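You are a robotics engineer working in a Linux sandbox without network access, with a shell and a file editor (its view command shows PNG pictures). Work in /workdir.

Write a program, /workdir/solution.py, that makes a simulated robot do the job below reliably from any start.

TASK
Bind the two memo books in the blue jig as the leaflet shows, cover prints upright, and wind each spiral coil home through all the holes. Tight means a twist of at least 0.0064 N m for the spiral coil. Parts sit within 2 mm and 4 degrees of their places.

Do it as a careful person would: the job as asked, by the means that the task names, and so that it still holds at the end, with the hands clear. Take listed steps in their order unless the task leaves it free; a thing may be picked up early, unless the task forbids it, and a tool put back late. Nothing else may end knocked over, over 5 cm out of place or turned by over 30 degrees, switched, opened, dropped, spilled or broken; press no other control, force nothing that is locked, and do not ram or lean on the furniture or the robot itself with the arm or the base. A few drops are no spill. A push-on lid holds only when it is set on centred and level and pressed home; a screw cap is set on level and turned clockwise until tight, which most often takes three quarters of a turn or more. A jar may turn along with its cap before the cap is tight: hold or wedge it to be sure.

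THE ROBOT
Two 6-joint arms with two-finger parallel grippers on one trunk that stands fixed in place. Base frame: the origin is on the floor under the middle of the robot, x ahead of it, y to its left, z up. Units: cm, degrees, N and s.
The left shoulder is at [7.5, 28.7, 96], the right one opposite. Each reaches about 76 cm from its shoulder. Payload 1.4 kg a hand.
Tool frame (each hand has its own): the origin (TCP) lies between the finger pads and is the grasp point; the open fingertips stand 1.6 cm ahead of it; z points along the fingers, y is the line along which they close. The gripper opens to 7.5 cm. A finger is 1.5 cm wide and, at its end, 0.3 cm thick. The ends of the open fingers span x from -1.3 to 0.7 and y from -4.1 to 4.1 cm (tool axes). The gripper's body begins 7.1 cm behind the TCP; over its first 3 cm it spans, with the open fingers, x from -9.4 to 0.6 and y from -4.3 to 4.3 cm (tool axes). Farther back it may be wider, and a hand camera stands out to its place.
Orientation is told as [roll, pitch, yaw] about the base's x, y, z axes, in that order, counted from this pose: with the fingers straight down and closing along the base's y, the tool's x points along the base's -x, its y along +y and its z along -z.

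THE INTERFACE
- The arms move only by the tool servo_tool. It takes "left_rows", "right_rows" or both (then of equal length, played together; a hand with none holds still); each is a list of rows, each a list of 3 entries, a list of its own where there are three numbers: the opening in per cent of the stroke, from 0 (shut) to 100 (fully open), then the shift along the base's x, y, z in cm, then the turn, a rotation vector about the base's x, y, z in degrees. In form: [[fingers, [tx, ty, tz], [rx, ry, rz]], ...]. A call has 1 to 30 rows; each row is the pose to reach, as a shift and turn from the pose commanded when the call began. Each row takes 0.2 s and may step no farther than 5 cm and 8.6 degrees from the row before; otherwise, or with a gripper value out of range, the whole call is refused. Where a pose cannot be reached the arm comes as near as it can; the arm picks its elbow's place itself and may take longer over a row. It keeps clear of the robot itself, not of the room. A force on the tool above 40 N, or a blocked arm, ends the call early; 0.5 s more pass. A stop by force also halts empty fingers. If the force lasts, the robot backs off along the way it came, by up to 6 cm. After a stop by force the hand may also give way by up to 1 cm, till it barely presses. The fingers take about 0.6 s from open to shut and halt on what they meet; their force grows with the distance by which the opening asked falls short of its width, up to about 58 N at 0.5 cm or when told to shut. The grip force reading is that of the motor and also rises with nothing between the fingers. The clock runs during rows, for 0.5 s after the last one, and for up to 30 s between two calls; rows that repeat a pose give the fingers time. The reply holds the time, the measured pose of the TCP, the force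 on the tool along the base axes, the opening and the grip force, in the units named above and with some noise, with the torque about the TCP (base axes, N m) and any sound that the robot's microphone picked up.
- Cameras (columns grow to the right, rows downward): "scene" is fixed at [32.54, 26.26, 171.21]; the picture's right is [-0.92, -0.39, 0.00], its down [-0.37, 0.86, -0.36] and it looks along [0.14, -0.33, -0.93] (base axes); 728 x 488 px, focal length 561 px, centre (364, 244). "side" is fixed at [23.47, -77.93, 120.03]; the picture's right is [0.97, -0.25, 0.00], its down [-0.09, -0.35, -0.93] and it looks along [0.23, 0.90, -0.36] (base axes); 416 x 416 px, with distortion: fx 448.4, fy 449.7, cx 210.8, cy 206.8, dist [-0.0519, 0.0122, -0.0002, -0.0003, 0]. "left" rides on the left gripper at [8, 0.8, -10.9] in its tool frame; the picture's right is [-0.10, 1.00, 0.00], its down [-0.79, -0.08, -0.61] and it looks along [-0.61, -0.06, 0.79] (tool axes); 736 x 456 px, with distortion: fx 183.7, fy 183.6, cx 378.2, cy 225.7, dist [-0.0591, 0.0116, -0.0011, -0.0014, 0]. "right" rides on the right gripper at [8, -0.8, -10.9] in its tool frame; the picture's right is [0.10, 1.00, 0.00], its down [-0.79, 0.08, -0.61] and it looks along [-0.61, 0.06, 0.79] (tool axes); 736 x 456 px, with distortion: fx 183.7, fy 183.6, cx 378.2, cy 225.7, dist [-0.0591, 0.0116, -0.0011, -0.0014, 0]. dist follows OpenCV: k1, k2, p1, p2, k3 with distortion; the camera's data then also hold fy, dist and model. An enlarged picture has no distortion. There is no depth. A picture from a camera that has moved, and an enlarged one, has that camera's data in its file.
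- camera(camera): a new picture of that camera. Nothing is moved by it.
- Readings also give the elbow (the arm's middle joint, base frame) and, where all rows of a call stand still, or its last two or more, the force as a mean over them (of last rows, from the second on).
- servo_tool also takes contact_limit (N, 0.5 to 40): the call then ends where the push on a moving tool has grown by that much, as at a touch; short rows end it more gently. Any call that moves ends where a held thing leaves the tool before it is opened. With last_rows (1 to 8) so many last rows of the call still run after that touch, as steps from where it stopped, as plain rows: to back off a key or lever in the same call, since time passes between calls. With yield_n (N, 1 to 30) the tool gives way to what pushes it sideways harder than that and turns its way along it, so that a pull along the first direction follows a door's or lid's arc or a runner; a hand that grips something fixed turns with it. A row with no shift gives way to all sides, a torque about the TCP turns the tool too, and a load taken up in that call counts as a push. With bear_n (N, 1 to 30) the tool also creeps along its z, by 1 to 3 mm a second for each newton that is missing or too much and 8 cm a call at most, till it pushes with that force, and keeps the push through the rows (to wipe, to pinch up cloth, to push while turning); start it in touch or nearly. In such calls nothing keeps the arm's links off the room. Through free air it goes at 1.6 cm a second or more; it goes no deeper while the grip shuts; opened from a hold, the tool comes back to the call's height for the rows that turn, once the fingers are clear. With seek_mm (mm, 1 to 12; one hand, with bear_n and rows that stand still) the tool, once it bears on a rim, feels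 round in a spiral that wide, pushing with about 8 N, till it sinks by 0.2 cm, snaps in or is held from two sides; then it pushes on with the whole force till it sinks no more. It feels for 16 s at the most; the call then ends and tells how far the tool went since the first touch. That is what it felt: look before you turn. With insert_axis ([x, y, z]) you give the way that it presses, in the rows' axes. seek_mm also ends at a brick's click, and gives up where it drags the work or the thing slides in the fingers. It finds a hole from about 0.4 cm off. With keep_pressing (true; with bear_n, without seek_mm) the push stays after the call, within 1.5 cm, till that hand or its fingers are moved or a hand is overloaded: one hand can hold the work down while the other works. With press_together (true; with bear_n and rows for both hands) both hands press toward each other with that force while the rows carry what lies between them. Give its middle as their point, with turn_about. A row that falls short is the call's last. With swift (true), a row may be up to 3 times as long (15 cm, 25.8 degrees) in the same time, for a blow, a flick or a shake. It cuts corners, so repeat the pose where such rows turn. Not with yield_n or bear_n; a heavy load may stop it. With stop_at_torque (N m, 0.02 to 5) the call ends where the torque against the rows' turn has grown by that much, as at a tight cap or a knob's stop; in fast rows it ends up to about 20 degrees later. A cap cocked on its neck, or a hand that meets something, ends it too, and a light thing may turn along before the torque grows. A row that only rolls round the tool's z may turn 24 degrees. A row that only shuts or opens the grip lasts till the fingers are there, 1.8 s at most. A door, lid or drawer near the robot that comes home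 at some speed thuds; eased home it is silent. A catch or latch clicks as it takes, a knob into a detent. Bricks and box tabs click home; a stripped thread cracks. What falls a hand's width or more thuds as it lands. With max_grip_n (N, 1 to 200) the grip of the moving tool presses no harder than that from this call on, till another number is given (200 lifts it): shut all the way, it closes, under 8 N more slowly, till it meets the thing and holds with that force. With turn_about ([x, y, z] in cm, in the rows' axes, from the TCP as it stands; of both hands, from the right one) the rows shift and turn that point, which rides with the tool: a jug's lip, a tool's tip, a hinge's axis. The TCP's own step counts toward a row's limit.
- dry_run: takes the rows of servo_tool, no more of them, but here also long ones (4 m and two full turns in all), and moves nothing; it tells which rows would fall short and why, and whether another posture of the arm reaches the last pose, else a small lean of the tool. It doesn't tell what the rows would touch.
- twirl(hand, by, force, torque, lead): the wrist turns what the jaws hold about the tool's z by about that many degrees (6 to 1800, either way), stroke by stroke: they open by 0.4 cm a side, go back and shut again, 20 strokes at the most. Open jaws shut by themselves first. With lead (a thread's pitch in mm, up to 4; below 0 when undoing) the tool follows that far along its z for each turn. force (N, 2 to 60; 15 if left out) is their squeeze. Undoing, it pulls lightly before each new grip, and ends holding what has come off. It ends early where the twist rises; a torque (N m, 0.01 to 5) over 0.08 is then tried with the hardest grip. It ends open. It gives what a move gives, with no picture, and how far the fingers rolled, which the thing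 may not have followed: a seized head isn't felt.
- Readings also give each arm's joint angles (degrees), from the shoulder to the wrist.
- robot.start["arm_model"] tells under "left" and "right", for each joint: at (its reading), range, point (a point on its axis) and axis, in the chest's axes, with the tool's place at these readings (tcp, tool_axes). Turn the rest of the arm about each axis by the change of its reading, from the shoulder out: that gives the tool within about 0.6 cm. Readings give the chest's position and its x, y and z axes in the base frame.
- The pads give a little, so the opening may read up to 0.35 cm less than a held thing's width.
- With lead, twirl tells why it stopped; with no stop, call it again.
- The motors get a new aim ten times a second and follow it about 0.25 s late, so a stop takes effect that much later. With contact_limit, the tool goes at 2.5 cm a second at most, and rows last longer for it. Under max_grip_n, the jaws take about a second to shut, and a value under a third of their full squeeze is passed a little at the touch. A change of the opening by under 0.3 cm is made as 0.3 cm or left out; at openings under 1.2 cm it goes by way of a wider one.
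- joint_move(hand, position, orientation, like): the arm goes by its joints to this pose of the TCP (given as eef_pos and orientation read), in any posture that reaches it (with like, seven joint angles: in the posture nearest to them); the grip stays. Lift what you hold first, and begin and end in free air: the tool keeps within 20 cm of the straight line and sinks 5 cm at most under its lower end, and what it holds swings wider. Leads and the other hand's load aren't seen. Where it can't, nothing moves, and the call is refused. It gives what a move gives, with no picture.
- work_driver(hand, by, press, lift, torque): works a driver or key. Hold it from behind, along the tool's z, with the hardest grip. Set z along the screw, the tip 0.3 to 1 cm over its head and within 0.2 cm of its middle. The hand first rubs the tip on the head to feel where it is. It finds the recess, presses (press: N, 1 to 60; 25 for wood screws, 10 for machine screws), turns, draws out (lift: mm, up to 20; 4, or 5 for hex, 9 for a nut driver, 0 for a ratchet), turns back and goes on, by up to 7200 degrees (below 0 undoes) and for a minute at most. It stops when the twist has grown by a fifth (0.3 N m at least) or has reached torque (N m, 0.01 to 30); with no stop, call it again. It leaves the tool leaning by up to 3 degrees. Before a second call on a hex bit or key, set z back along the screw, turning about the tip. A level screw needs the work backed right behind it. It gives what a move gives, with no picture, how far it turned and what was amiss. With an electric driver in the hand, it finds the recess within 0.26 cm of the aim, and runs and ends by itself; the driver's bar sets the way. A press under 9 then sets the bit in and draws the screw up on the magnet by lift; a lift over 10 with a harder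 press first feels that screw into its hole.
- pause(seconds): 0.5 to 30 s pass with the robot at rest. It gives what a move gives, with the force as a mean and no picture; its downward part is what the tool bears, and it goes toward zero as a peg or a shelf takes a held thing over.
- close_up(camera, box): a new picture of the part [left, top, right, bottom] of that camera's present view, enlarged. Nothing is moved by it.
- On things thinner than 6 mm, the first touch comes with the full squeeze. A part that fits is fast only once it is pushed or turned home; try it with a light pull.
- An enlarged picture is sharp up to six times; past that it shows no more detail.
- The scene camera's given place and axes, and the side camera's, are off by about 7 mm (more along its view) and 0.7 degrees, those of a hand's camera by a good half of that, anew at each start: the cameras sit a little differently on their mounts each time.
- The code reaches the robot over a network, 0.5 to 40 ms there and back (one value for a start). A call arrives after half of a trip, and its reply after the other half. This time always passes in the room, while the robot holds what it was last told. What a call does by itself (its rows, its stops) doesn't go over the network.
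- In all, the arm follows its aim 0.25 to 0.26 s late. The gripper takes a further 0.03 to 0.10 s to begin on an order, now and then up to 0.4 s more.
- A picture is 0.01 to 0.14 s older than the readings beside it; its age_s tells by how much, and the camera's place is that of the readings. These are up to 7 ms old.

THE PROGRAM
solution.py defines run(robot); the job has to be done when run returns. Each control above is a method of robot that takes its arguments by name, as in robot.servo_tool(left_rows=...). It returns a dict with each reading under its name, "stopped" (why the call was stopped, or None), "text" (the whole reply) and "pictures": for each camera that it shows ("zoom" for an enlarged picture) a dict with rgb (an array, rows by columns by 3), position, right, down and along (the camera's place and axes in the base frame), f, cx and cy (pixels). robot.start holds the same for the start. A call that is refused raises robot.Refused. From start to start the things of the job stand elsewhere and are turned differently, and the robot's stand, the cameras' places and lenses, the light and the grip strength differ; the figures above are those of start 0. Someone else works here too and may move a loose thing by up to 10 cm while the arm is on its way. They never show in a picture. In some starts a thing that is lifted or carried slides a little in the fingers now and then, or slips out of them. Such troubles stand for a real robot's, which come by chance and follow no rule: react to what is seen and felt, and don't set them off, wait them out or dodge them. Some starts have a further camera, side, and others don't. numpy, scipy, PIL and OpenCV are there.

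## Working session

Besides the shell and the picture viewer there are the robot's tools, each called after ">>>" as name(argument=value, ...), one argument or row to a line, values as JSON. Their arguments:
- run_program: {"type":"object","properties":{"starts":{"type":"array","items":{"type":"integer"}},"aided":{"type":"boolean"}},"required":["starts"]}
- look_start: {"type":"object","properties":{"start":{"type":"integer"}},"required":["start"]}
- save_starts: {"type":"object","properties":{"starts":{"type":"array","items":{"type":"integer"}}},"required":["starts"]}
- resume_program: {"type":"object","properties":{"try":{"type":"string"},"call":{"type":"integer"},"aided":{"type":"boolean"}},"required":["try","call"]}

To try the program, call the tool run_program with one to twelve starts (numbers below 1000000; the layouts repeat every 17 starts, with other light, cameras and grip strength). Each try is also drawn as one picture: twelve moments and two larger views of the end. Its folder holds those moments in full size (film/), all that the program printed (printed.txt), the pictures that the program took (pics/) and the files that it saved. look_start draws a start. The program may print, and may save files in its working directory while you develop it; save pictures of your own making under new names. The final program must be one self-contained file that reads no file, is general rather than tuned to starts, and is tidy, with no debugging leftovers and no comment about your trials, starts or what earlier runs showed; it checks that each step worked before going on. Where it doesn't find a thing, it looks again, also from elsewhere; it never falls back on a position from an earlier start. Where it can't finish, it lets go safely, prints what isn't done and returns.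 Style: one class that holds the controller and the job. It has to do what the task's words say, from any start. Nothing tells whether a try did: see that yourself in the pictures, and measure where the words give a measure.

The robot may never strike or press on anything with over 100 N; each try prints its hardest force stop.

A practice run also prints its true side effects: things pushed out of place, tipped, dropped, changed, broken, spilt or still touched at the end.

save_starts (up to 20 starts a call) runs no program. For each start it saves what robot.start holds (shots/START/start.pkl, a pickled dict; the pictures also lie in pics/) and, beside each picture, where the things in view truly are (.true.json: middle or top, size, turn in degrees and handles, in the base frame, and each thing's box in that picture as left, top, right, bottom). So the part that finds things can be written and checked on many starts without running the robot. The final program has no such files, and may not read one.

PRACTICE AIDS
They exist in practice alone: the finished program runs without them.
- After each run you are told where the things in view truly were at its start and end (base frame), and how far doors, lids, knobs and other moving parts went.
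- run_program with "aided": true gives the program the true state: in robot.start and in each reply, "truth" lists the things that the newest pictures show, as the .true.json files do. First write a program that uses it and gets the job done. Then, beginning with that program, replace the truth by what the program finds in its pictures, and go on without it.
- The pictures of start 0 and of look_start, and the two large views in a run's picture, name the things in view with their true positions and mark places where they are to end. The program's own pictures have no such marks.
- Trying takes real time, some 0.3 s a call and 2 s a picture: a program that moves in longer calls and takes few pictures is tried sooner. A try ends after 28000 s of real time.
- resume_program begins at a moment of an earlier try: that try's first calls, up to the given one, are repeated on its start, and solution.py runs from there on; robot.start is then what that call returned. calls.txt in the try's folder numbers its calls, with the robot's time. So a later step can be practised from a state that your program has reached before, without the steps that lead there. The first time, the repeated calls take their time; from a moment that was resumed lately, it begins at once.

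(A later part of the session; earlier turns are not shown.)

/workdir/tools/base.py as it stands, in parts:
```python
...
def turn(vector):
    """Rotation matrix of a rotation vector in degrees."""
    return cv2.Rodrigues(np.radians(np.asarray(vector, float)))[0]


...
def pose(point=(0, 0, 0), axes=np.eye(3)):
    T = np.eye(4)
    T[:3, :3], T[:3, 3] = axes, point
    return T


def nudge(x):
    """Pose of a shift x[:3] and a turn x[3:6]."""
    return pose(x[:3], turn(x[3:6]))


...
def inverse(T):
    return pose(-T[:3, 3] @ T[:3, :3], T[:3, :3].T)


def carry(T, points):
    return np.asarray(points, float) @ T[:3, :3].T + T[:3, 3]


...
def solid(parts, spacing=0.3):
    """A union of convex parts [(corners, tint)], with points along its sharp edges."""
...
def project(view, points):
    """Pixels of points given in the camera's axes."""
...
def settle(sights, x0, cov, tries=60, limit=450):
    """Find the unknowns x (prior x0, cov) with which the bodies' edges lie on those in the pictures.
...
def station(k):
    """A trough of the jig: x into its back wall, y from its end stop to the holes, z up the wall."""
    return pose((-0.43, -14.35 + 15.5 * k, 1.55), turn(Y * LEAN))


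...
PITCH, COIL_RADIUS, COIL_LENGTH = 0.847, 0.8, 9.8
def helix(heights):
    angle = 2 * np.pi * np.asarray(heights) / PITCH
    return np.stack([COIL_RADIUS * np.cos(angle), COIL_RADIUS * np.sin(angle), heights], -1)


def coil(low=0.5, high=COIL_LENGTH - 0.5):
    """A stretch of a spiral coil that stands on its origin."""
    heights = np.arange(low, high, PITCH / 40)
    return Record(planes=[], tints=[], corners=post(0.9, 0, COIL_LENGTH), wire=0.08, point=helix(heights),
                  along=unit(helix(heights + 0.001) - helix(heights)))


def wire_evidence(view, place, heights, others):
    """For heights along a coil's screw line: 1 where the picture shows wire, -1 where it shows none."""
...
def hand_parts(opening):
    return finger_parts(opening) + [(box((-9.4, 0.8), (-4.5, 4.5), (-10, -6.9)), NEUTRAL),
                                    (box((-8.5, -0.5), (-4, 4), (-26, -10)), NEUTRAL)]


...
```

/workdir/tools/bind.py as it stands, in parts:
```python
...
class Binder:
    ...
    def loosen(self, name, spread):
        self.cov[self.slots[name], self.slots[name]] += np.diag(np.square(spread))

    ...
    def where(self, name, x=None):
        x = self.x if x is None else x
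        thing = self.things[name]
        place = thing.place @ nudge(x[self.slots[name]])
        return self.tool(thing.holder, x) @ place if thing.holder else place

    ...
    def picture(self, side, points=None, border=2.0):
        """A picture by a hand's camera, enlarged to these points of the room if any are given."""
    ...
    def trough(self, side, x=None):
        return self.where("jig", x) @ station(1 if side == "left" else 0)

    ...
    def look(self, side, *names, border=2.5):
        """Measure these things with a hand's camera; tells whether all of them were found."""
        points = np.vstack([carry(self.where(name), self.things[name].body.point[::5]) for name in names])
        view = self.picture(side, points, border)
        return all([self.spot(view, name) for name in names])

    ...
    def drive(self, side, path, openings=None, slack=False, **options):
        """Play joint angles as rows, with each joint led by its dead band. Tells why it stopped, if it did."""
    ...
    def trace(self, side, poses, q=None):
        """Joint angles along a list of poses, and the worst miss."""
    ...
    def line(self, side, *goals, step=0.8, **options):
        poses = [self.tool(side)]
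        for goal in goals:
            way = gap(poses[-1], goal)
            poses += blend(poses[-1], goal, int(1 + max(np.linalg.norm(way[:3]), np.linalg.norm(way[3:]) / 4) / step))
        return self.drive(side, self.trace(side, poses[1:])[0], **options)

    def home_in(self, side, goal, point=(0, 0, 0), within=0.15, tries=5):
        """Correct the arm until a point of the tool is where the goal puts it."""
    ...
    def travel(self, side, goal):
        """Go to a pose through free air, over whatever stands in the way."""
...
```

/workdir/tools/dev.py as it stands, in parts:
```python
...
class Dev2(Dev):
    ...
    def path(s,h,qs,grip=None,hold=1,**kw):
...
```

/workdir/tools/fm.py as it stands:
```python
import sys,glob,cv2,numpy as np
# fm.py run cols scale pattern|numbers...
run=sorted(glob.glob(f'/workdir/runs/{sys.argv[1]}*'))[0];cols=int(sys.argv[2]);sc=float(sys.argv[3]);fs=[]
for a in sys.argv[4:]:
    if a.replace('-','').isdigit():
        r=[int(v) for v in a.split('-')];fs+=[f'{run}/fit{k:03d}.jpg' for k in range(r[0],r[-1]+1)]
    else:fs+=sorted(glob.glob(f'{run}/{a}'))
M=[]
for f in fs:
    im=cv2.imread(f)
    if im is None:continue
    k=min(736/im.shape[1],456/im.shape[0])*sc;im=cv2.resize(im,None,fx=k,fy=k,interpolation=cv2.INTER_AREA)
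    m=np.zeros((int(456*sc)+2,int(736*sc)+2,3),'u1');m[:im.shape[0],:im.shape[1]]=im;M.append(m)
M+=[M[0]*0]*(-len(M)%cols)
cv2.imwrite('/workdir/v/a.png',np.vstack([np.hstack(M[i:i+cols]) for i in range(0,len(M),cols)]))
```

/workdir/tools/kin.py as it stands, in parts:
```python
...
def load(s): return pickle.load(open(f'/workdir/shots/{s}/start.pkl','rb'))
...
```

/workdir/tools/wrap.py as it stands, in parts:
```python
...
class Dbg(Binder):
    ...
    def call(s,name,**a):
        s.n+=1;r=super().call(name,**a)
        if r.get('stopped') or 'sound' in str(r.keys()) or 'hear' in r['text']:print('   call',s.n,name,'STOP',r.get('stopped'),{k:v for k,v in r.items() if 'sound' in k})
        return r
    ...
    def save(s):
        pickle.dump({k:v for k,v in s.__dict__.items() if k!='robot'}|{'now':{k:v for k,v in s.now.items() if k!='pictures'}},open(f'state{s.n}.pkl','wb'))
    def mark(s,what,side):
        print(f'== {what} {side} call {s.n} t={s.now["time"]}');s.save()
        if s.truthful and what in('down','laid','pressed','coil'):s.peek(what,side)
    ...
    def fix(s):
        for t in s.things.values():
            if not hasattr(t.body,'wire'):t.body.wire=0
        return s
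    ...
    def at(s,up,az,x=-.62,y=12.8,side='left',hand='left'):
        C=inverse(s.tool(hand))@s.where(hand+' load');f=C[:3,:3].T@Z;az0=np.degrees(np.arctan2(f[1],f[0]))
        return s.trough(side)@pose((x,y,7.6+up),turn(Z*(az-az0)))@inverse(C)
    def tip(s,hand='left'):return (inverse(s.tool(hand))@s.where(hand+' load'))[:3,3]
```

```bash
cd /workdir; cat runs/020_start10/printed.txt | cut -c1-130
```

```text
   fit91 l jig [ 0.09 -0.04  0.16 -0.17 -0.29 -0.21] sd [0.02 0.03 0.05 0.36 0.33 0.16] share 0.66 surprise 1 
   fit92 l left load [0.16 0.02 0.01 0.22 0.06 0.04] sd [0.05 0.06 0.02 1.01 0.58 4.47] share 0.57 surprise 15 
False 8
-0.6 12.4 308 coil [-0.66 12.35  8.12] yaw -36.0 tilt 15 | b [-0.17  0.    0.04] 15 | f [-1.17 -0.1   0.7 ] 15 
        belief [  -0.59   12.5     7.97    0.18    0.34 -115.04] F [-5.3, 2.8, -0.8] w 1.77
down     310 coil [-0.53 12.35  7.64] yaw -37.0 tilt 16 | b [-0.27  0.    0.01] 15 | f [-1.17 -0.1   0.29] 16 
        belief [  -0.49   12.44    7.58    0.62   -0.32 -115.04] F [5.8, -1.0, 1.1] w 1.8
up       312 coil [-0.7  12.25  8.63] yaw -36.0 tilt 15 | b [-0.29  0.    0.11] 15 | f [-1.21 -0.1   1.21] 15 
        belief [  -0.61   12.36    8.51    0.23   -0.31 -114.77] F [-6.4, 2.6, -1.5] w 1.8
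   fit93 l jig [ 0.04  0.11  0.01 -0.01 -0.03  0.04] sd [0.02 0.03 0.05 0.4  0.37 0.16] share 0.63 surprise 1 
   fit94 l left load [ 0.09  0.01 -0.01  0.01  0.23  0.  ] sd [0.05 0.06 0.02 1.02 0.58 4.47] share 0.54 surprise 6 
False 8
-0.6 13.2 323 coil [-0.57 12.85  8.15] yaw -36.0 tilt 16 | b [-0.27  0.    0.01] 16 | f [-1.16  0.1   1.01] 16 
        belief [  -0.53   13.16    8.02    0.17   -0.31 -114.67] F [-3.8, 1.1, -1.0] w 1.77
down     325 coil [-0.55 12.85  7.32] yaw -36.0 tilt 16 | b [-0.17  0.    0.04] 16 | f [-1.14  0.1   0.19] 16 
        belief [  -0.47   13.19    7.23    0.17   -0.31 -114.67] F [4.8, -0.9, 0.2] w 1.77
up       327 coil [-0.52 12.85  8.37] yaw -37.0 tilt 16 | b [-0.17  0.    0.04] 16 | f [-1.21  0.1   1.21] 16 
        belief [  -0.48   13.19    8.25    0.31    0.02 -115.12] F [-5.4, 1.9, -1.5] w 1.77
   fit95 l jig [-0.15 -0.16 -0.13 -0.01  0.13 -0.3 ] sd [0.02 0.03 0.05 0.37 0.4  0.14] share 0.59 surprise 3 
   fit96 l left load [ 0.04  0.    0.   -0.06 -0.19  0.01] sd [0.05 0.06 0.02 1.01 0.63 4.47] share 0.55 surprise 2 
False 8
-0.25 12.8 338 coil [-0.3  12.75  7.91] yaw -36.0 tilt 18 | b [-0.27  0.    0.01] 17 | f [-1.2  0.   0.8] 18 
        belief [  -0.26   12.93    7.91    0.06    0.22 -114.78] F [-4.6, 1.2, 0.8] w 1.77
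down     340 coil [-0.27 12.75  7.81] yaw -36.0 tilt 18 | b [-0.27  0.    0.01] 17 | f [-1.17  0.    0.7 ] 17 
        belief [  -0.21   12.88    7.86    0.76   -0.39 -114.79] F [5.9, 0.2, 3.2] w 1.77
up       342 coil [-0.42 12.75  7.98] yaw -36.0 tilt 17 | b [-0.29  0.    0.11] 17 | f [-1.2  0.   0.8] 17 
        belief [  -0.41   12.84    7.97   -0.26    0.03 -114.63] F [-6.7, 2.2, -0.7] w 1.77
   fit97 l jig [ 0.06 -0.05  0.12 -0.08 -0.24 -0.05] sd [0.02 0.03 0.05 0.37 0.34 0.16] share 0.65 surprise 1 
   fit98 l left load [ 0.03 -0.    0.   -0.13 -0.19  0.  ] sd [0.04 0.05 0.02 0.96 0.58 4.47] share 0.57 surprise 1 
True 4
-0.95 12.8 349 coil [-0.95 12.55  8.04] yaw -34.0 tilt 14 | b [-0.17  0.    0.04] 15 | f [-1.3  -0.1   0.77] 14 
        belief [  -0.92   12.73    7.92    0.18   -0.03 -114.69] F [5.4, 0.2, 0.4] w 1.77
down     351 coil [-0.85 12.55  7.66] yaw -34.0 tilt 14 | b [-0.17  0.    0.04] 15 | f [-1.29 -0.1   0.36] 14 
        belief [  -0.77   12.76    7.62    0.33   -0.4  -114.67] F [5.3, -0.8, 0.6] w 1.77
up       353 coil [-1.1  12.45  8.21] yaw -33.0 tilt 14 | b [-0.17  0.    0.04] 15 | f [-1.32 -0.1   0.87] 14 
        belief [  -1.01   12.74    8.13   -0.16   -0.07 -115.04] F [-0.6, -0.1, -2.2] w 1.77
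   fit99 l jig [-0.06 -0.02 -0.08 -0.04  0.08 -0.01] sd [0.02 0.03 0.06 0.41 0.4  0.17] share 0.62 surprise 0 
   fit100 l left load [ 0.07  0.03 -0.    0.11  0.36 -0.  ] sd [0.05 0.06 0.02 1.07 0.59 4.47] share 0.54 surprise 7 
True 3
-0.6 12.55 359 coil [-0.71 12.45  7.9 ] yaw -33.0 tilt 15 | b [-0.17  0.    0.04] 15 | f [-1.22 -0.1   0.48] 15 
        belief [  -0.66   12.57    7.89   -0.14    0.16 -114.55] F [-1.2, 2.0, -1.2] w 1.77
down     361 coil [-0.53 12.45  7.64] yaw -34.0 tilt 15 | b [-0.17  0.    0.04] 15 | f [-1.17 -0.1   0.29] 15 
        belief [  -0.51   12.59    7.65    0.47   -0.01 -114.87] F [5.0, -1.4, 3.6] w 1.77
up       363 coil [-0.78 12.35  7.78] yaw -32.0 tilt 15 | b [-0.17  0.    0.04] 15 | f [-1.19 -0.1   0.38] 15 
        belief [  -0.74   12.54    7.73   -0.31   -0.02 -114.59] F [-7.7, 3.5, -0.8] w 1.77
   fit101 l jig [ 0.1   0.14  0.07 -0.01 -0.08  0.26] sd [0.02 0.03 0.06 0.4  0.35 0.17] share 0.65 surprise 2 
   fit102 l left load [ 0.06  0.02 -0.    0.06  0.44 -0.01] sd [0.05 0.06 0.02 1.1  0.6  4.47] share 0.52 surprise 5 
True 6
-0.6 13.05 372 coil [-0.61 12.65  7.93] yaw -33.0 tilt 16 | b [-0.17  0.    0.04] 15 | f [-1.17  0.    0.7 ] 15 
        belief [  -0.58   13.02    7.92   -0.09   -0.07 -114.94] F [3.6, -1.3, -0.8] w 1.77
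down     374 coil [-0.55 12.85  7.32] yaw -33.0 tilt 16 | b [-0.17  0.    0.04] 16 | f [-1.21  0.1   0.07] 16 
        belief [  -0.5    12.93    7.22    0.56   -0.16 -114.37] F [5.7, -1.1, 0.6] w 1.73
up       376 coil [-0.62 12.85  8.34] yaw -33.0 tilt 16 | b [-0.17  0.    0.04] 16 | f [-1.18  0.    1.11] 16 
        belief [  -0.52   13.08    8.16    0.33   -0.11 -114.39] F [-5.8, 2.3, -1.2] w 1.73
   fit103 l jig [-0.18 -0.14 -0.08 -0.04  0.15 -0.33] sd [0.02 0.03 0.05 0.37 0.39 0.15] share 0.63 surprise 2 
   fit104 l left load [ 0.03 -0.    0.01 -0.08 -0.18  0.  ] sd [0.05 0.06 0.02 1.04 0.59 4.47] share 0.53 surprise 1 
True 6
-0.6 12.8 385 coil [-0.66 12.65  8.12] yaw -32.0 tilt 15 | b [-0.17  0.    0.04] 16 | f [-1.2 -0.1  0.8] 15 
        belief [  -0.6    12.86    8.02    0.14    0.03 -114.55] F [0.1, 0.6, 2.2] w 1.73
down     387 coil [-0.65 12.65  7.3 ] yaw -32.0 tilt 16 | b [-0.17  0.    0.04] 15 | f [-1.21  0.    0.07] 15 
        belief [  -0.5    12.8     7.19    0.12   -0.06 -114.62] F [0.6, 0.5, 3.1] w 1.73
up       389 coil [-0.74 12.55  8.41] yaw -32.0 tilt 15 | b [-0.17  0.    0.04] 15 | f [-1.18 -0.1   1.11] 15 
        belief [  -0.64   12.85    8.34   -0.17    0.17 -114.78] F [-6.9, 2.3, -1.8] w 1.73
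```

```bash
cd /workdir; cat >> tools/wrap.py <<'E'
    def true(s,name,side='left',hand='left',pic=True):
        if pic:s.picture(hand,carry(s.trough(side),box((-2,1),(0,15),(0,12))),1)
        T=pose(s.J)@station(1 if side=='left' else 0)
        for t in s.now.get('truth',[]):
            c=carry(inverse(T),t['centre'])
            if t['name']==name and abs(c[0])<4 and abs(c[1]-(12.75 if 'coil' in name else 6.4))<4:
                return np.r_[c-([0,0,4.9] if 'coil' in name else [0,6.35,3.8]),t['yaw'],t['tilt']]
        return np.zeros(5)*np.nan
E
cat > solution.py <<'E'
import sys; sys.path.insert(0,'/workdir/tools')
from wrap import *
def run(robot):
    d=Dbg(robot,'/workdir/runs/015_start10/state263.pkl').fix();s='left';d.J=(52,9.5,74);L='left load';d.note_fit=lambda *a:None
    d.things[L].body=coil();d.loosen(L,[.3,.3,.2,1,1,0]);d.look(s,L,border=1.5);d.look(s,L,border=1.5)
    d.things[L].place=d.things[L].place@pose(-.4*Z,turn(-Z*360*.4/PITCH))
    d.travel(s,d.at(2.5,20));d.look(s,'jig');del d.note_fit;d.mark('hover',s);d.note_fit=lambda *a:None
    for dx,dy in((0,1),(1,0),(0,-1),(-1,0)):
      for r in(.7,.6,.5,.4,.3,.2,.1,0):
        x,y=-.6+r*dx,12.8+r*dy
        d.line(s,d.at(1,20,x,y));d.look(s,'jig')
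        d.home_in(s,d.at(.7,20,x,y),point=d.tip(),within=.1,tries=5)
        d.line(s,d.at(-.35,20,x,y),step=.25);a=d.true('spiral coil');b=gap(d.trough(s),d.where(L))[:3]
        d.line(s,d.at(1,20,x,y),step=.25);c=d.true('front cover');print(dx,dy,r,'down',a,'belief',b,'cover',c[[0,1,2,4]])
        if c[2]>.4:break
      d.line(s,d.at(-.2,20,x,y),step=.25)
      for az in(35,50):
        d.drive(s,d.trace(s,[d.at(-.2,a) for a in range(az-10,az+1,5)])[0]);d.line(s,d.at(.7,az),step=.25);c=d.true('front cover');print('undo',az,c,d.true('spiral coil',pic=False))
        if c[2]<.25:break
        d.line(s,d.at(-.2,az),step=.25)
      else:return
E
```

```text
(no output)
```

>>> resume_program(
  try="015_start10",
  call=263,
  aided=true,
)

```text
start 10: the program ran to its end; ended at 700 s after 341 calls; force stops 0; side effects: w coil is still touched; picture: runs/021_start10/film.png
truly, at the start (base frame, cm): back board middle [42.5, 27.4, 78.4], turned -106.0 degrees; squared block middle [39.1, 28.4, 78.4], turned -106.0 degrees; ruled block middle [35.6, 29.4, 78.4], turned -106.0 degrees; front cover middle [32.1, 30.3, 78.4], turned -106.0 degrees; back board middle [43.2, -5.5, 78.4], turned -87.0 degrees; squared block middle [39.6, -5.6, 78.4], turned -87.0 degrees; ruled block middle [36.0, -5.8, 78.4], turned -87.0 degrees; front cover middle [32.4, -6.0, 78.4], turned -87.0 degrees; spiral coil middle [37.7, 15.0, 80.1], turned -62.0 degrees; spiral coil middle [41.5, 8.0, 80.1], turned -62.0 degrees; sheet rack middle [37.3, 28.9, 75.3], turned -106.0 degrees; peg board middle [39.6, 11.5, 76.1], turned -62.0 degrees; type galley middle [41.5, -65.5, 74.4], turned -90.0 degrees; sheet rack middle [37.8, -5.7, 75.3], turned -87.0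 degrees; leaflet middle [70.1, 8.8, 87.3], turned -90.0 degrees
truly, at the end (base frame, cm): back board middle [52.4, 17.1, 79.3], turned -90.0 degrees; squared block middle [52.1, 17.0, 79.4], turned -90.0 degrees; ruled block middle [51.7, 17.1, 79.5], turned -90.0 degrees; front cover middle [51.4, 17.0, 79.6], turned -90.0 degrees; back board middle [52.4, 1.6, 79.3], turned -90.0 degrees; squared block middle [52.1, 1.7, 79.4], turned -90.0 degrees; ruled block middle [51.7, 1.6, 79.5], turned -90.0 degrees; front cover middle [51.4, 1.6, 79.6], turned -90.0 degrees; spiral coil middle [54.8, 23.4, 88.6], turned -13.0 degrees; spiral coil middle [41.6, 7.8, 80.1], turned -63.0 degrees; sheet rack middle [37.2, 28.9, 75.3], turned -105.0 degrees; leaflet middle [70.1, 8.8, 87.3], turned -90.0 degrees; peg board middle [39.8, 11.4, 76.1], turned -63.0 degrees; sheet rack middle [38.1, -5.7, 75.3], turned -88.0 degrees
.  ] belief [ 0.05 12.63  7.66] cover [-1.21  0.    0.07 15.  ]
1 0 0.3 down [ -0.22  12.45   7.62 -31.    16.  ] belief [ 0.02 12.61  7.58] cover [-1.21  0.    0.07 15.  ]
1 0 0.2 down [ -0.44  12.45   7.67 -31.    17.  ] belief [-0.25 12.8   7.56] cover [-1.21  0.    0.07 15.  ]
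1 0 0.1 down [ -0.44  12.45   7.67 -31.    17.  ] belief [-0.26 12.86  7.49] cover [-1.21  0.    0.07 15.  ]
1 0 0 down [ -0.63  12.55   7.61 -30.    17.  ] belief [-0.42 12.75  7.33] cover [-1.21  0.    0.07 15.  ]
undo 35 [ -1.21   0.     0.07 -90.    15.  ] [ -0.67  12.45   8.53 -15.    17.  ]
0 -1 0.7 down [ -0.53  11.95   7.64 -30.    18.  ] belief [-0.38 12.06  7.49] cover [-1.21  0.    0.07 15.  ]
0 -1 0.6 down [ -0.34  11.95   7.69 -30.    18.  ] belief [-0.15 11.94  7.5 ] cover [-1.21  0.    0.07 16.  ]
0 -1 0.5 down [ -0.44  12.15   7.67 -30.    20.  ] belief [-0.39 12.13  7.5 ] cover [-1.21  0.    0.07 16.  ]
0 -1 0.4 down [ -0.15  12.35   7.74 -27.    26.  ] belief [-0.18 12.44  7.51] cover [-1.21  0.    0.07 16.  ]
0 -1 0.3 down [ -0.24  12.25   7.72 -28.    27.  ] belief [-0.3  12.44  7.58] cover [-1.21  0.    0.07 16.  ]
0 -1 0.2 down [ -0.44  12.65   7.67 -28.    27.  ] belief [-0.53 12.51  7.57] cover [-1.21  0.    0.07 16.  ]
0 -1 0.1 down [ -0.34  12.55   7.69 -28.    27.  ] belief [-0.36 12.8   7.59] cover [-1.21  0.    0.07 16.  ]
0 -1 0 down [ -0.24  12.55   7.72 -28.    26.  ] belief [-0.32 12.72  7.5 ] cover [-1.21  0.    0.07 16.  ]
undo 35 [ -1.21   0.     0.07 -90.    16.  ] [ -0.38  12.65   8.61 -12.    26.  ]
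-1 0 0.7 down [ -1.21  12.55   7.46 -28.    27.  ] belief [-1.27 12.8   7.27] cover [-1.21  0.    0.07 16.  ]
-1 0 0.6 down [ -0.85  12.65   7.66 -28.    27.  ] belief [-0.92 12.59  7.5 ] cover [-1.21  0.    0.07 16.  ]
-1 0 0.5 down [ -0.75  12.65   7.68 -28.    27.  ] belief [-0.78 12.78  7.53] cover [-1.21  0.    0.07 16.  ]
-1 0 0.4 down [ -0.85  12.65   7.66 -28.    27.  ] belief [-0.87 12.62  7.54] cover [-1.21  0.    0.07 16.  ]
-1 0 0.3 down [ -0.56  12.65   7.74 -28.    28.  ] belief [-0.66 12.82  7.46] cover [-1.21  0.    0.07 16.  ]
-1 0 0.2 down [ -0.56  12.65   7.74 -28.    28.  ] belief [-0.64 12.81  7.63] cover [-1.21  0.    0.07 16.  ]
-1 0 0.1 down [ -0.12  12.75   7.65 -29.    32.  ] belief [-0.38 12.64  7.37] cover [-1.21  0.    0.07 16.  ]
-1 0 0 down [ -0.12  12.65   7.65 -29.    32.  ] belief [-0.29 12.71  7.52] cover [-1.21  0.    0.07 16.  ]
undo 35 [ -1.21   0.     0.07 -90.    16.  ] [ -0.26  12.75   8.54 -13.    32.  ]
```

```bash
cd /workdir/tools; cat > t_end.py <<'E'
import pickle,sys
from bind import *
np.set_printoptions(precision=2,suppress=True,linewidth=200)
out=[]
for f,name in(('020_start10/held','left load'),('014_start10/c5',0),('014_start10/c6',0),('014_start10/c4',0)):
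    v,cam,tool,W,truth=pickle.load(open(f'../runs/{f}.pkl','rb'))
    C0=inverse(cam)@(W[name] if name else W['peg board']@pose((0,4.3,1.2+.45)))
    hand=[(solid(hand_parts(1.77 if name else 7.5),99),inverse(cam)@tool,.05)]
    x,G,sh=settle([(v,coil(),lambda x:C0@nudge(x),lambda x:hand)],np.zeros(6),np.diag([.3,.3,.3,1,1,.01])**2,limit=900);C=C0@nudge(x)
    h=np.arange(-2,12,PITCH/40);e=wire_evidence(v,C,h,hand);c=np.cumsum(e-.15)
    print(f,x,sh,'low',h[c[:200].argmin()],'high',h[400+c[400:].argmax()])
    im=v.rgb.copy()
    for p,k in zip(project(v,carry(C,helix(h))),e):cv2.circle(im,tuple(np.round(p).astype(int)),1,(0,255,0) if k>.4 else (255,0,0) if k<-.4 else (0,0,255),-1)
    p=project(v,carry(C,helix(h)));lo=np.maximum(p.min(0)-20,0).astype(int);hi=(p.max(0)+20).astype(int)
    for a in(v.rgb,im):
        a=a[lo[1]:hi[1],lo[0]:hi[0]];out.append(cv2.resize(a,(int(a.shape[1]*700/a.shape[0]),700)))
cv2.imwrite('../v/a.png',np.hstack(out)[...,::-1])
E
python3 t_end.py
```

```text
020_start10/held [ 0.    0.01  0.03  0.28 -0.03 -0.  ] 0.7633587786259542 low 1.2609499999999914 high 8.523974999999972
014_start10/c5 [ 0.08  0.68  0.26  0.15  0.29 -0.  ] 0.7163461538461539 low -0.009550000000005276 high 9.15922499999997
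014_start10/c6 [-0.01  0.68  0.26 -0.1  -0.07 -0.  ] 0.7115384615384616 low -0.115425000000005 high 9.34979999999997
014_start10/c4 [-0.13  0.85  0.25  0.37  0.38 -0.  ] 0.6875 low -0.09425000000000505 high 9.34979999999997
```

View /workdir/v/a.png

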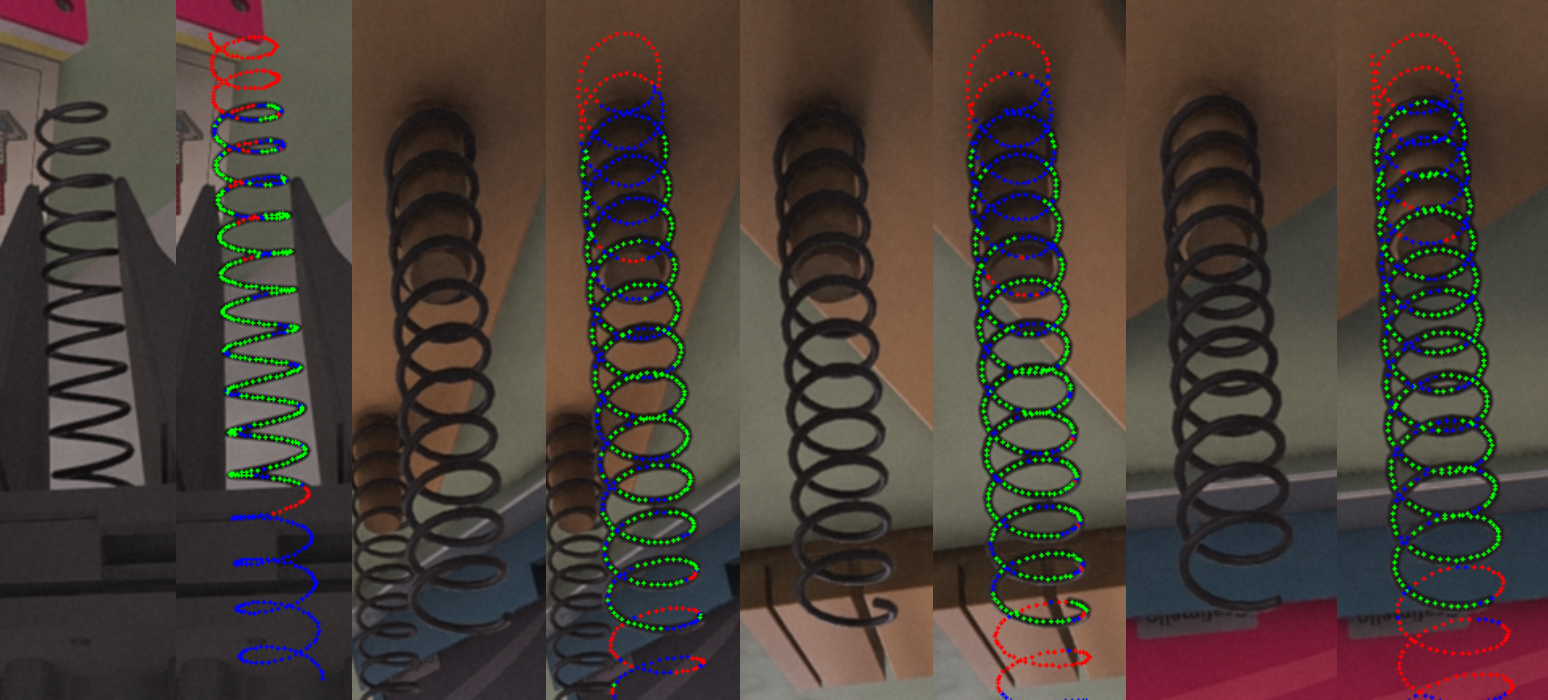

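```bash
cd /workdir; head -16 runs/021_start10/printed.txt | cut -c1-150; python3 tools/fm.py 018 2 1 'fit08[0-7].jpg' >/dev/null; ls runs/021_start10 | head
```

```text
   travel left room 2.64 need 2.0 0 4 q [ 12.37  40.24  71.83  47.08 108.32  29.06]
== hover left call 267 t=371.0
0 1 0.7 down [ -0.53  13.35   7.64 -31.    15.  ] belief [-0.33 13.5   7.45] cover [-1.21  0.    0.07 15.  ]
0 1 0.6 down [ -0.46  13.05   7.76 -31.    15.  ] belief [-0.19 13.22  7.64] cover [-1.21  0.    0.07 15.  ]
0 1 0.5 down [ -0.75  12.95   7.68 -31.    15.  ] belief [-0.53 13.33  7.64] cover [-1.21  0.    0.07 15.  ]
0 1 0.4 down [ -0.75  12.85   7.68 -31.    15.  ] belief [-0.53 13.15  7.65] cover [-1.21  0.    0.07 15.  ]
0 1 0.3 down [ -0.73  12.75   7.59 -31.    15.  ] belief [-0.51 13.09  7.54] cover [-1.21  0.    0.07 15.  ]
0 1 0.2 down [ -0.85  12.65   7.66 -31.    15.  ] belief [-0.53 12.94  7.65] cover [-1.21  0.    0.07 15.  ]
0 1 0.1 down [ -0.63  12.45   7.61 -31.    15.  ] belief [-0.44 12.77  7.62] cover [-1.21  0.    0.07 15.  ]
0 1 0 down [ -0.53  12.25   7.64 -31.    15.  ] belief [-0.25 12.48  7.66] cover [-1.21  0.    0.07 15.  ]
undo 35 [ -1.21   0.     0.07 -90.    15.  ] [ -0.86  12.25   8.07 -16.    16.  ]
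1 0 0.7 down [ -0.02  12.65   7.67 -31.    16.  ] belief [ 0.19 12.86  7.39] cover [-1.21  0.    0.07 15.  ]
1 0 0.6 down [ -0.02  12.55   7.67 -31.    16.  ] belief [ 0.19 12.95  7.48] cover [-1.21  0.    0.07 15.  ]
1 0 0.5 down [ -0.02  12.55   7.67 -31.    16.  ] belief [ 0.13 12.81  7.56] cover [-1.21  0.    0.07 15.  ]
1 0 0.4 down [ -0.2   12.45   7.94 -31.    16.  ] belief [ 0.05 12.63  7.66] cover [-1.21  0.    0.07 15.  ]
1 0 0.3 down [ -0.22  12.45   7.62 -31.    16.  ] belief [ 0.02 12.61  7.58] cover [-1.21  0.    0.07 15.  ]
calls.txt
film
film.png
pics
printed.txt
solution.py
state267.pkl
```

```bash
cd /workdir; sed -n '294,310p' runs/020_start10/calls.txt | tr '\n' ';'; cat > solution.py <<'E'
import sys; sys.path.insert(0,'/workdir/tools')
from wrap import *
def run(robot):
    d=Dbg(robot,'/workdir/runs/018_start10/state295.pkl').fix();s='left'
    print(d.true('front cover'),d.true('spiral coil',pic=False))
E
```

```text
294 387.0 s close_up;295 387.3 s close_up;296 388.6 s servo_tool;297 388.6 s close_up;298 391.0 s servo_tool;299 391.0 s close_up;300 392.4 s servo_tool;301 393.5 s servo_tool;302 394.6 s servo_tool;303 395.7 s servo_tool;304 396.8 s servo_tool;305 397.9 s servo_tool;306 399.1 s servo_tool;307 400.2 s servo_tool;308 400.2 s close_up;309 401.9 s servo_tool;310 401.9 s close_up;
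```

>>> resume_program(
  try="020_start10",
  call=296,
  aided=true,
)

```text
start 10: the program ran to its end; ended at 389 s after 1 calls; force stops 0; side effects: w coil is still touched; picture: runs/022_start10/film.png
truly, at the start (base frame, cm): back board middle [42.5, 27.4, 78.4], turned -106.0 degrees; squared block middle [39.1, 28.4, 78.4], turned -106.0 degrees; ruled block middle [35.6, 29.4, 78.4], turned -106.0 degrees; front cover middle [32.1, 30.3, 78.4], turned -106.0 degrees; back board middle [43.2, -5.5, 78.4], turned -87.0 degrees; squared block middle [39.6, -5.6, 78.4], turned -87.0 degrees; ruled block middle [36.0, -5.8, 78.4], turned -87.0 degrees; front cover middle [32.4, -6.0, 78.4], turned -87.0 degrees; spiral coil middle [37.7, 15.0, 80.1], turned -62.0 degrees; spiral coil middle [41.5, 8.0, 80.1], turned -62.0 degrees; sheet rack middle [37.3, 28.9, 75.3], turned -106.0 degrees; peg board middle [39.6, 11.5, 76.1], turned -62.0 degrees; type galley middle [41.5, -65.5, 74.4], turned -90.0 degrees; sheet rack middle [37.8, -5.7, 75.3], turned -87.0 degrees; leaflet middle [70.1, 8.8, 87.3], turned -90.0 degrees
truly, at the end (base frame, cm): back board middle [52.4, 17.0, 79.3], turned -90.0 degrees; squared block middle [52.1, 17.0, 79.4], turned -90.0 degrees; ruled block middle [51.7, 17.0, 79.5], turned -90.0 degrees; front cover middle [51.4, 17.0, 79.6], turned -90.0 degrees; back board middle [52.4, 1.6, 79.3], turned -90.0 degrees; squared block middle [52.1, 1.7, 79.4], turned -90.0 degrees; ruled block middle [51.7, 1.6, 79.5], turned -90.0 degrees; front cover middle [51.4, 1.6, 79.6], turned -90.0 degrees; spiral coil middle [54.5, 23.1, 88.9], turned -16.0 degrees; spiral coil middle [41.6, 7.8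, 80.1], turned -63.0 degrees; leaflet middle [70.1, 8.8, 87.3], turned -90.0 degrees; sheet rack middle [37.2, 28.9, 75.3], turned -105.0 degrees; peg board middle [39.8, 11.4, 76.1], turned -63.0 degrees; sheet rack middle [38.1, -5.7, 75.3], turned -88.0 degrees
[ -1.21   0.     0.07 -90.    15.  ] [ -0.63  12.45   8.75 -16.    15.  ]
```

```bash
cd /workdir; cat > solution.py <<'E'
import sys; sys.path.insert(0,'/workdir/tools')
from wrap import *
def run(robot):
    d=Dbg(robot,'/workdir/runs/021_start10/state267.pkl').fix();s='left';L='left load';d.note_fit=lambda *a:None
    def rep(t):
        c=d.true('front cover');print(t,d.n,'coil',d.true('spiral coil',pic=False),'belief',gap(d.trough(s),d.where(L))[:5],'cover',c[[0,1,2,4]]);d.save();return c[2]>.25
    x,y=-.5,12.95;az=40
    d.line(s,d.at(1.2,az,x,y));d.look(s,'jig');d.look(s,L,border=1.5);d.home_in(s,d.at(1.1,az,x,y),point=d.tip(),within=.1,tries=5);rep('hover')
    for up in(.6,.3,.05):
        d.home_in(s,d.at(up,az,x,y),point=d.tip(),within=.12,tries=2)
        if rep(f'up {up}'):return
        d.call('pause',seconds=5)
        if rep('dwell'):return
        for k in range(2):
            az-=8;d.drive(s,d.trace(s,[d.at(up,az+4,x,y),d.at(up,az,x,y)])[0])
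            if rep(f'turn {az}'):return
    d.line(s,d.at(1,az,x,y));rep('lift')
E
```

```text
(no output)
```

>>> resume_program(
  try="021_start10",
  call=267,
  aided=true,
)

```text
start 10: the program crashed; ended at 379 s after 9 calls; force stops 0; side effects: w coil is still touched; picture: runs/023_start10/film.png
truly, at the start (base frame, cm): back board middle [42.5, 27.4, 78.4], turned -106.0 degrees; squared block middle [39.1, 28.4, 78.4], turned -106.0 degrees; ruled block middle [35.6, 29.4, 78.4], turned -106.0 degrees; front cover middle [32.1, 30.3, 78.4], turned -106.0 degrees; back board middle [43.2, -5.5, 78.4], turned -87.0 degrees; squared block middle [39.6, -5.6, 78.4], turned -87.0 degrees; ruled block middle [36.0, -5.8, 78.4], turned -87.0 degrees; front cover middle [32.4, -6.0, 78.4], turned -87.0 degrees; spiral coil middle [37.7, 15.0, 80.1], turned -62.0 degrees; spiral coil middle [41.5, 8.0, 80.1], turned -62.0 degrees; sheet rack middle [37.3, 28.9, 75.3], turned -106.0 degrees; peg board middle [39.6, 11.5, 76.1], turned -62.0 degrees; type galley middle [41.5, -65.5, 74.4], turned -90.0 degrees; sheet rack middle [37.8, -5.7, 75.3], turned -87.0 degrees; leaflet middle [70.1, 8.8, 87.3], turned -90.0 degrees
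truly, at the end (base frame, cm): back board middle [52.4, 17.0, 79.3], turned -90.0 degrees; squared block middle [52.1, 17.0, 79.4], turned -90.0 degrees; ruled block middle [51.7, 17.0, 79.5], turned -90.0 degrees; front cover middle [51.4, 17.0, 79.6], turned -90.0 degrees; back board middle [52.4, 1.6, 79.3], turned -90.0 degrees; squared block middle [52.1, 1.7, 79.4], turned -90.0 degrees; ruled block middle [51.7, 1.6, 79.5], turned -90.0 degrees; front cover middle [51.4, 1.6, 79.6], turned -90.0 degrees; spiral coil middle [54.5, 23.4, 88.5], turned -15.0 degrees; spiral coil middle [41.6, 7.8, 80.1], turned -63.0 degrees; sheet rack middle [37.2, 28.9, 75.3], turned -105.0 degrees; leaflet middle [70.1, 8.8, 87.3], turned -90.0 degrees; peg board middle [39.8, 11.4, 76.1], turned -63.0 degrees; sheet rack middle [38.1, -5.7, 75.3], turned -88.0 degrees
hover 276 coil [ -0.52  12.75   8.37 -15.    16.  ] belief [-0.6  12.95  8.39 -0.18  0.46] cover [-1.21  0.    0.07 15.  ]
Traceback (most recent call last):
  File "solution.py", line 8, in run
    d.line(s,d.at(1.2,az,x,y));d.look(s,'jig');d.look(s,L,border=1.5);d.home_in(s,d.at(1.1,az,x,y),point=d.tip(),within=.1,tries=5);rep('hover')
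                                                                                                                                    ~~~^^^^^^^^^
  File "solution.py", line 6, in rep
    c=d.true('front cover');print(t,d.n,'coil',d.true('spiral coil',pic=False),'belief',gap(d.trough(s),d.where(L))[:5],'cover',c[[0,1,2,4]]);d.save();return c[2]>.25
                                                                                                                                              ~~~~~~^^
  File "/workdir/tools/wrap.py", line 26, in save
    pickle.dump({k:v for k,v in s.__dict__.items() if k!='robot'}|{'now':{k:v for k,v in s.now.items() if k!='pictures'}},open(f'state{s.n}.pkl','wb'))
    ~~~~~~~~~~~^^^^^^^^^^^^^^^^^^^^^^^^^^^^^^^^^^^^^^^^^^^^^^^^^^^^^^^^^^^^^^^^^^^^^^^^^^^^^^^^^^^^^^^^^^^^^^^^^^^^^^^^^^^^^^^^^^^^^^^^^^^^^^^^^^^^^^^^
AttributeError: Can't get local object 'run.<locals>.<lambda>'
```

```bash
cd /workdir; sed -i "s/if k!='robot'}/if k not in('robot','note_fit')}/" tools/wrap.py
```

```text
(no output)
```

>>> resume_program(
  try="021_start10",
  call=267,
  aided=true,
)

```text
start 10: the program ran to its end; ended at 412 s after 38 calls; force stops 0; side effects: w coil is still touched; picture: runs/024_start10/film.png
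truly, at the start (base frame, cm): back board middle [42.5, 27.4, 78.4], turned -106.0 degrees; squared block middle [39.1, 28.4, 78.4], turned -106.0 degrees; ruled block middle [35.6, 29.4, 78.4], turned -106.0 degrees; front cover middle [32.1, 30.3, 78.4], turned -106.0 degrees; back board middle [43.2, -5.5, 78.4], turned -87.0 degrees; squared block middle [39.6, -5.6, 78.4], turned -87.0 degrees; ruled block middle [36.0, -5.8, 78.4], turned -87.0 degrees; front cover middle [32.4, -6.0, 78.4], turned -87.0 degrees; spiral coil middle [37.7, 15.0, 80.1], turned -62.0 degrees; spiral coil middle [41.5, 8.0, 80.1], turned -62.0 degrees; sheet rack middle [37.3, 28.9, 75.3], turned -106.0 degrees; peg board middle [39.6, 11.5, 76.1], turned -62.0 degrees; type galley middle [41.5, -65.5, 74.4], turned -90.0 degrees; sheet rack middle [37.8, -5.7, 75.3], turned -87.0 degrees; leaflet middle [70.1, 8.8, 87.3], turned -90.0 degrees
truly, at the end (base frame, cm): back board middle [52.4, 17.0, 79.3], turned -90.0 degrees; squared block middle [52.1, 17.0, 79.4], turned -90.0 degrees; ruled block middle [51.7, 17.0, 79.5], turned -90.0 degrees; front cover middle [51.4, 17.0, 79.6], turned -90.0 degrees; back board middle [52.4, 1.6, 79.3], turned -90.0 degrees; squared block middle [52.1, 1.7, 79.4], turned -90.0 degrees; ruled block middle [51.7, 1.6, 79.5], turned -90.0 degrees; front cover middle [51.4, 1.6, 79.6], turned -90.0 degrees; spiral coil middle [53.9, 23.3, 88.4], turned -64.0 degrees; spiral coil middle [41.6, 7.8, 80.1], turned -63.0 degrees; sheet rack middle [37.2, 28.9, 75.3], turned -105.0 degrees; peg board middle [39.8, 11.4, 76.1], turned -63.0 degrees; leaflet middle [70.1, 8.8, 87.3], turned -90.0 degrees; sheet rack middle [38.1, -5.7, 75.3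], turned -88.0 degrees
hover 276 coil [ -0.52  12.75   8.37 -15.    16.  ] belief [-0.6  12.95  8.39 -0.18  0.46] cover [-1.21  0.    0.07 15.  ]
up 0.6 279 coil [ -0.56  12.75   7.74 -15.    16.  ] belief [-0.63 13.    7.89 -0.24  0.49] cover [-1.21  0.    0.07 15.  ]
dwell 281 coil [ -0.59  12.75   7.83 -15.    16.  ] belief [-0.65 12.99  7.94 -0.2   0.45] cover [-1.21  0.    0.07 15.  ]
turn 32 283 coil [ -0.47  12.65   8.17 -24.    15.  ] belief [-0.41 13.09  8.28  0.46  0.14] cover [-1.21  0.    0.07 15.  ]
turn 24 285 coil [ -0.54  12.55   8.05 -32.    15.  ] belief [-0.44 12.97  8.25 -0.05  0.08] cover [-1.21  0.    0.07 15.  ]
up 0.3 288 coil [ -0.39  12.55   7.88 -32.    15.  ] belief [-0.25 12.92  8.    0.42 -0.35] cover [-1.21  0.    0.07 15.  ]
dwell 290 coil [ -0.39  12.55   7.88 -32.    15.  ] belief [-0.24 12.93  8.    0.43 -0.37] cover [-1.21  0.    0.07 15.  ]
turn 16 292 coil [ -0.68  12.45   7.81 -40.    15.  ] belief [-0.51 12.76  7.98  0.11 -0.29] cover [-1.21  0.    0.07 15.  ]
turn 8 294 coil [ -0.85  12.65   7.66 -48.    15.  ] belief [-0.59 12.95  7.86  0.02 -0.22] cover [-1.21  0.    0.07 15.  ]
up 0.05 297 coil [ -0.66  12.65   7.71 -48.    15.  ] belief [-0.48 12.96  7.78  0.18 -0.21] cover [-1.21  0.    0.07 15.  ]
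dwell 299 coil [ -0.66  12.65   7.71 -48.    15.  ] belief [-0.47 12.97  7.78  0.19 -0.21] cover [-1.21  0.    0.07 15.  ]
turn 0 301 coil [ -0.63  12.65   7.61 -56.    15.  ] belief [-0.34 12.92  7.79  0.19 -0.6 ] cover [-1.21  0.    0.07 15.  ]
turn -8 303 coil [ -0.53  12.65   7.64 -64.    15.  ] belief [-0.22 12.89  7.79  1.   -0.63] cover [-1.21  0.    0.07 15.  ]
lift 305 coil [ -1.08  12.65   8.12 -64.    16.  ] belief [-0.86 13.05  8.22 -0.75  0.54] cover [-1.21  0.    0.07 15.  ]
```

```bash
cd /workdir; ls runs/024_start10/pics/*.png | tail -5; python3 - <<'E'
import cv2,glob,numpy as np
fs=sorted(glob.glob('runs/024_start10/pics/*.png'));a=[cv2.imread(f) for f in(fs[-3],fs[-12])]
print([x.shape for x in a])
cv2.imwrite('v/a.png',np.hstack([cv2.resize(x,(1000,620),interpolation=cv2.INTER_CUBIC) for x in a]))
E
```

```text
runs/024_start10/pics/340_zoom.png
runs/024_start10/pics/343_zoom.png
runs/024_start10/pics/345_zoom.png
runs/024_start10/pics/347_zoom.png
runs/024_start10/pics/349_zoom.png
[(454, 736, 3), (454, 736, 3)]
```

View /workdir/v/a.png

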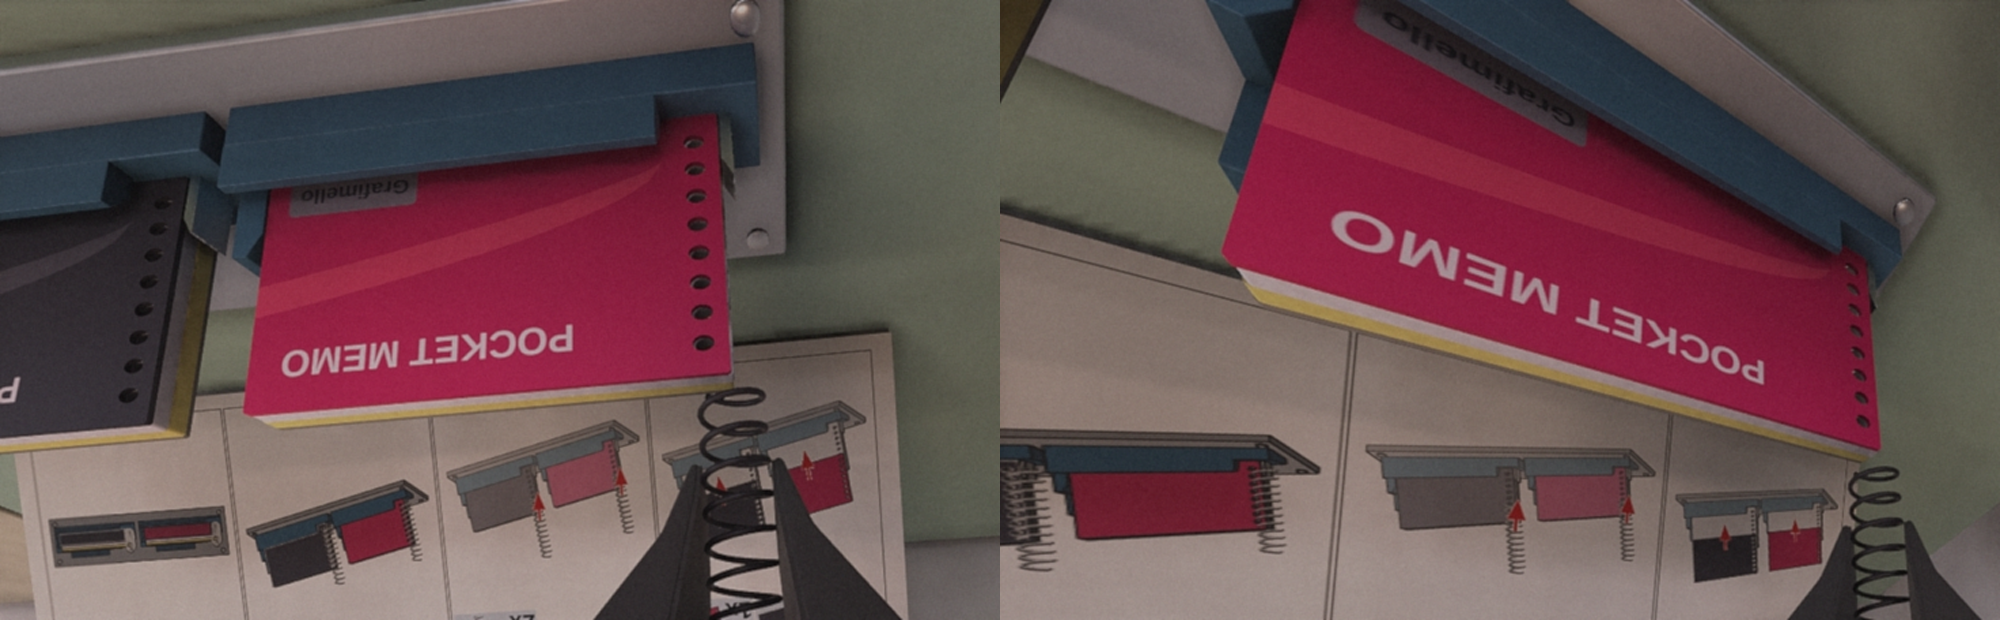

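```bash
cd /workdir; cat > solution.py <<'E'
import sys; sys.path.insert(0,'/workdir/tools')
from wrap import *
def run(robot):
    d=Dbg(robot,'/workdir/runs/024_start10/state297.pkl').fix();s='left';L='left load';d.note_fit=lambda *a:None
    def rep(t):
        c=d.true('front cover');k=d.true('spiral coil',pic=False);print(t,d.n,'coil',k,'belief',gap(d.trough(s),d.where(L))[:5],'cover',c[[0,1,2,4]],d.now['left_ft_force']);d.save();return k[2]-c[2]<7.42
    x,y=-.5,12.98;az=8
    for up in(-.2,-.5):
        d.line(s,d.at(up,az,x,y),step=.2)
        if rep(f'up {up}'):return
        d.call('pause',seconds=5)
        if rep('dwell'):return
        for k in(2,4,8):
            az-=k;d.drive(s,d.trace(s,[d.at(up,az+k/2,x,y),d.at(up,az,x,y)])[0])
            if rep(f'turn {az}'):return
    d.line(s,d.at(1,az,x,y));rep('lift')
E
```

```text
(no output)
```

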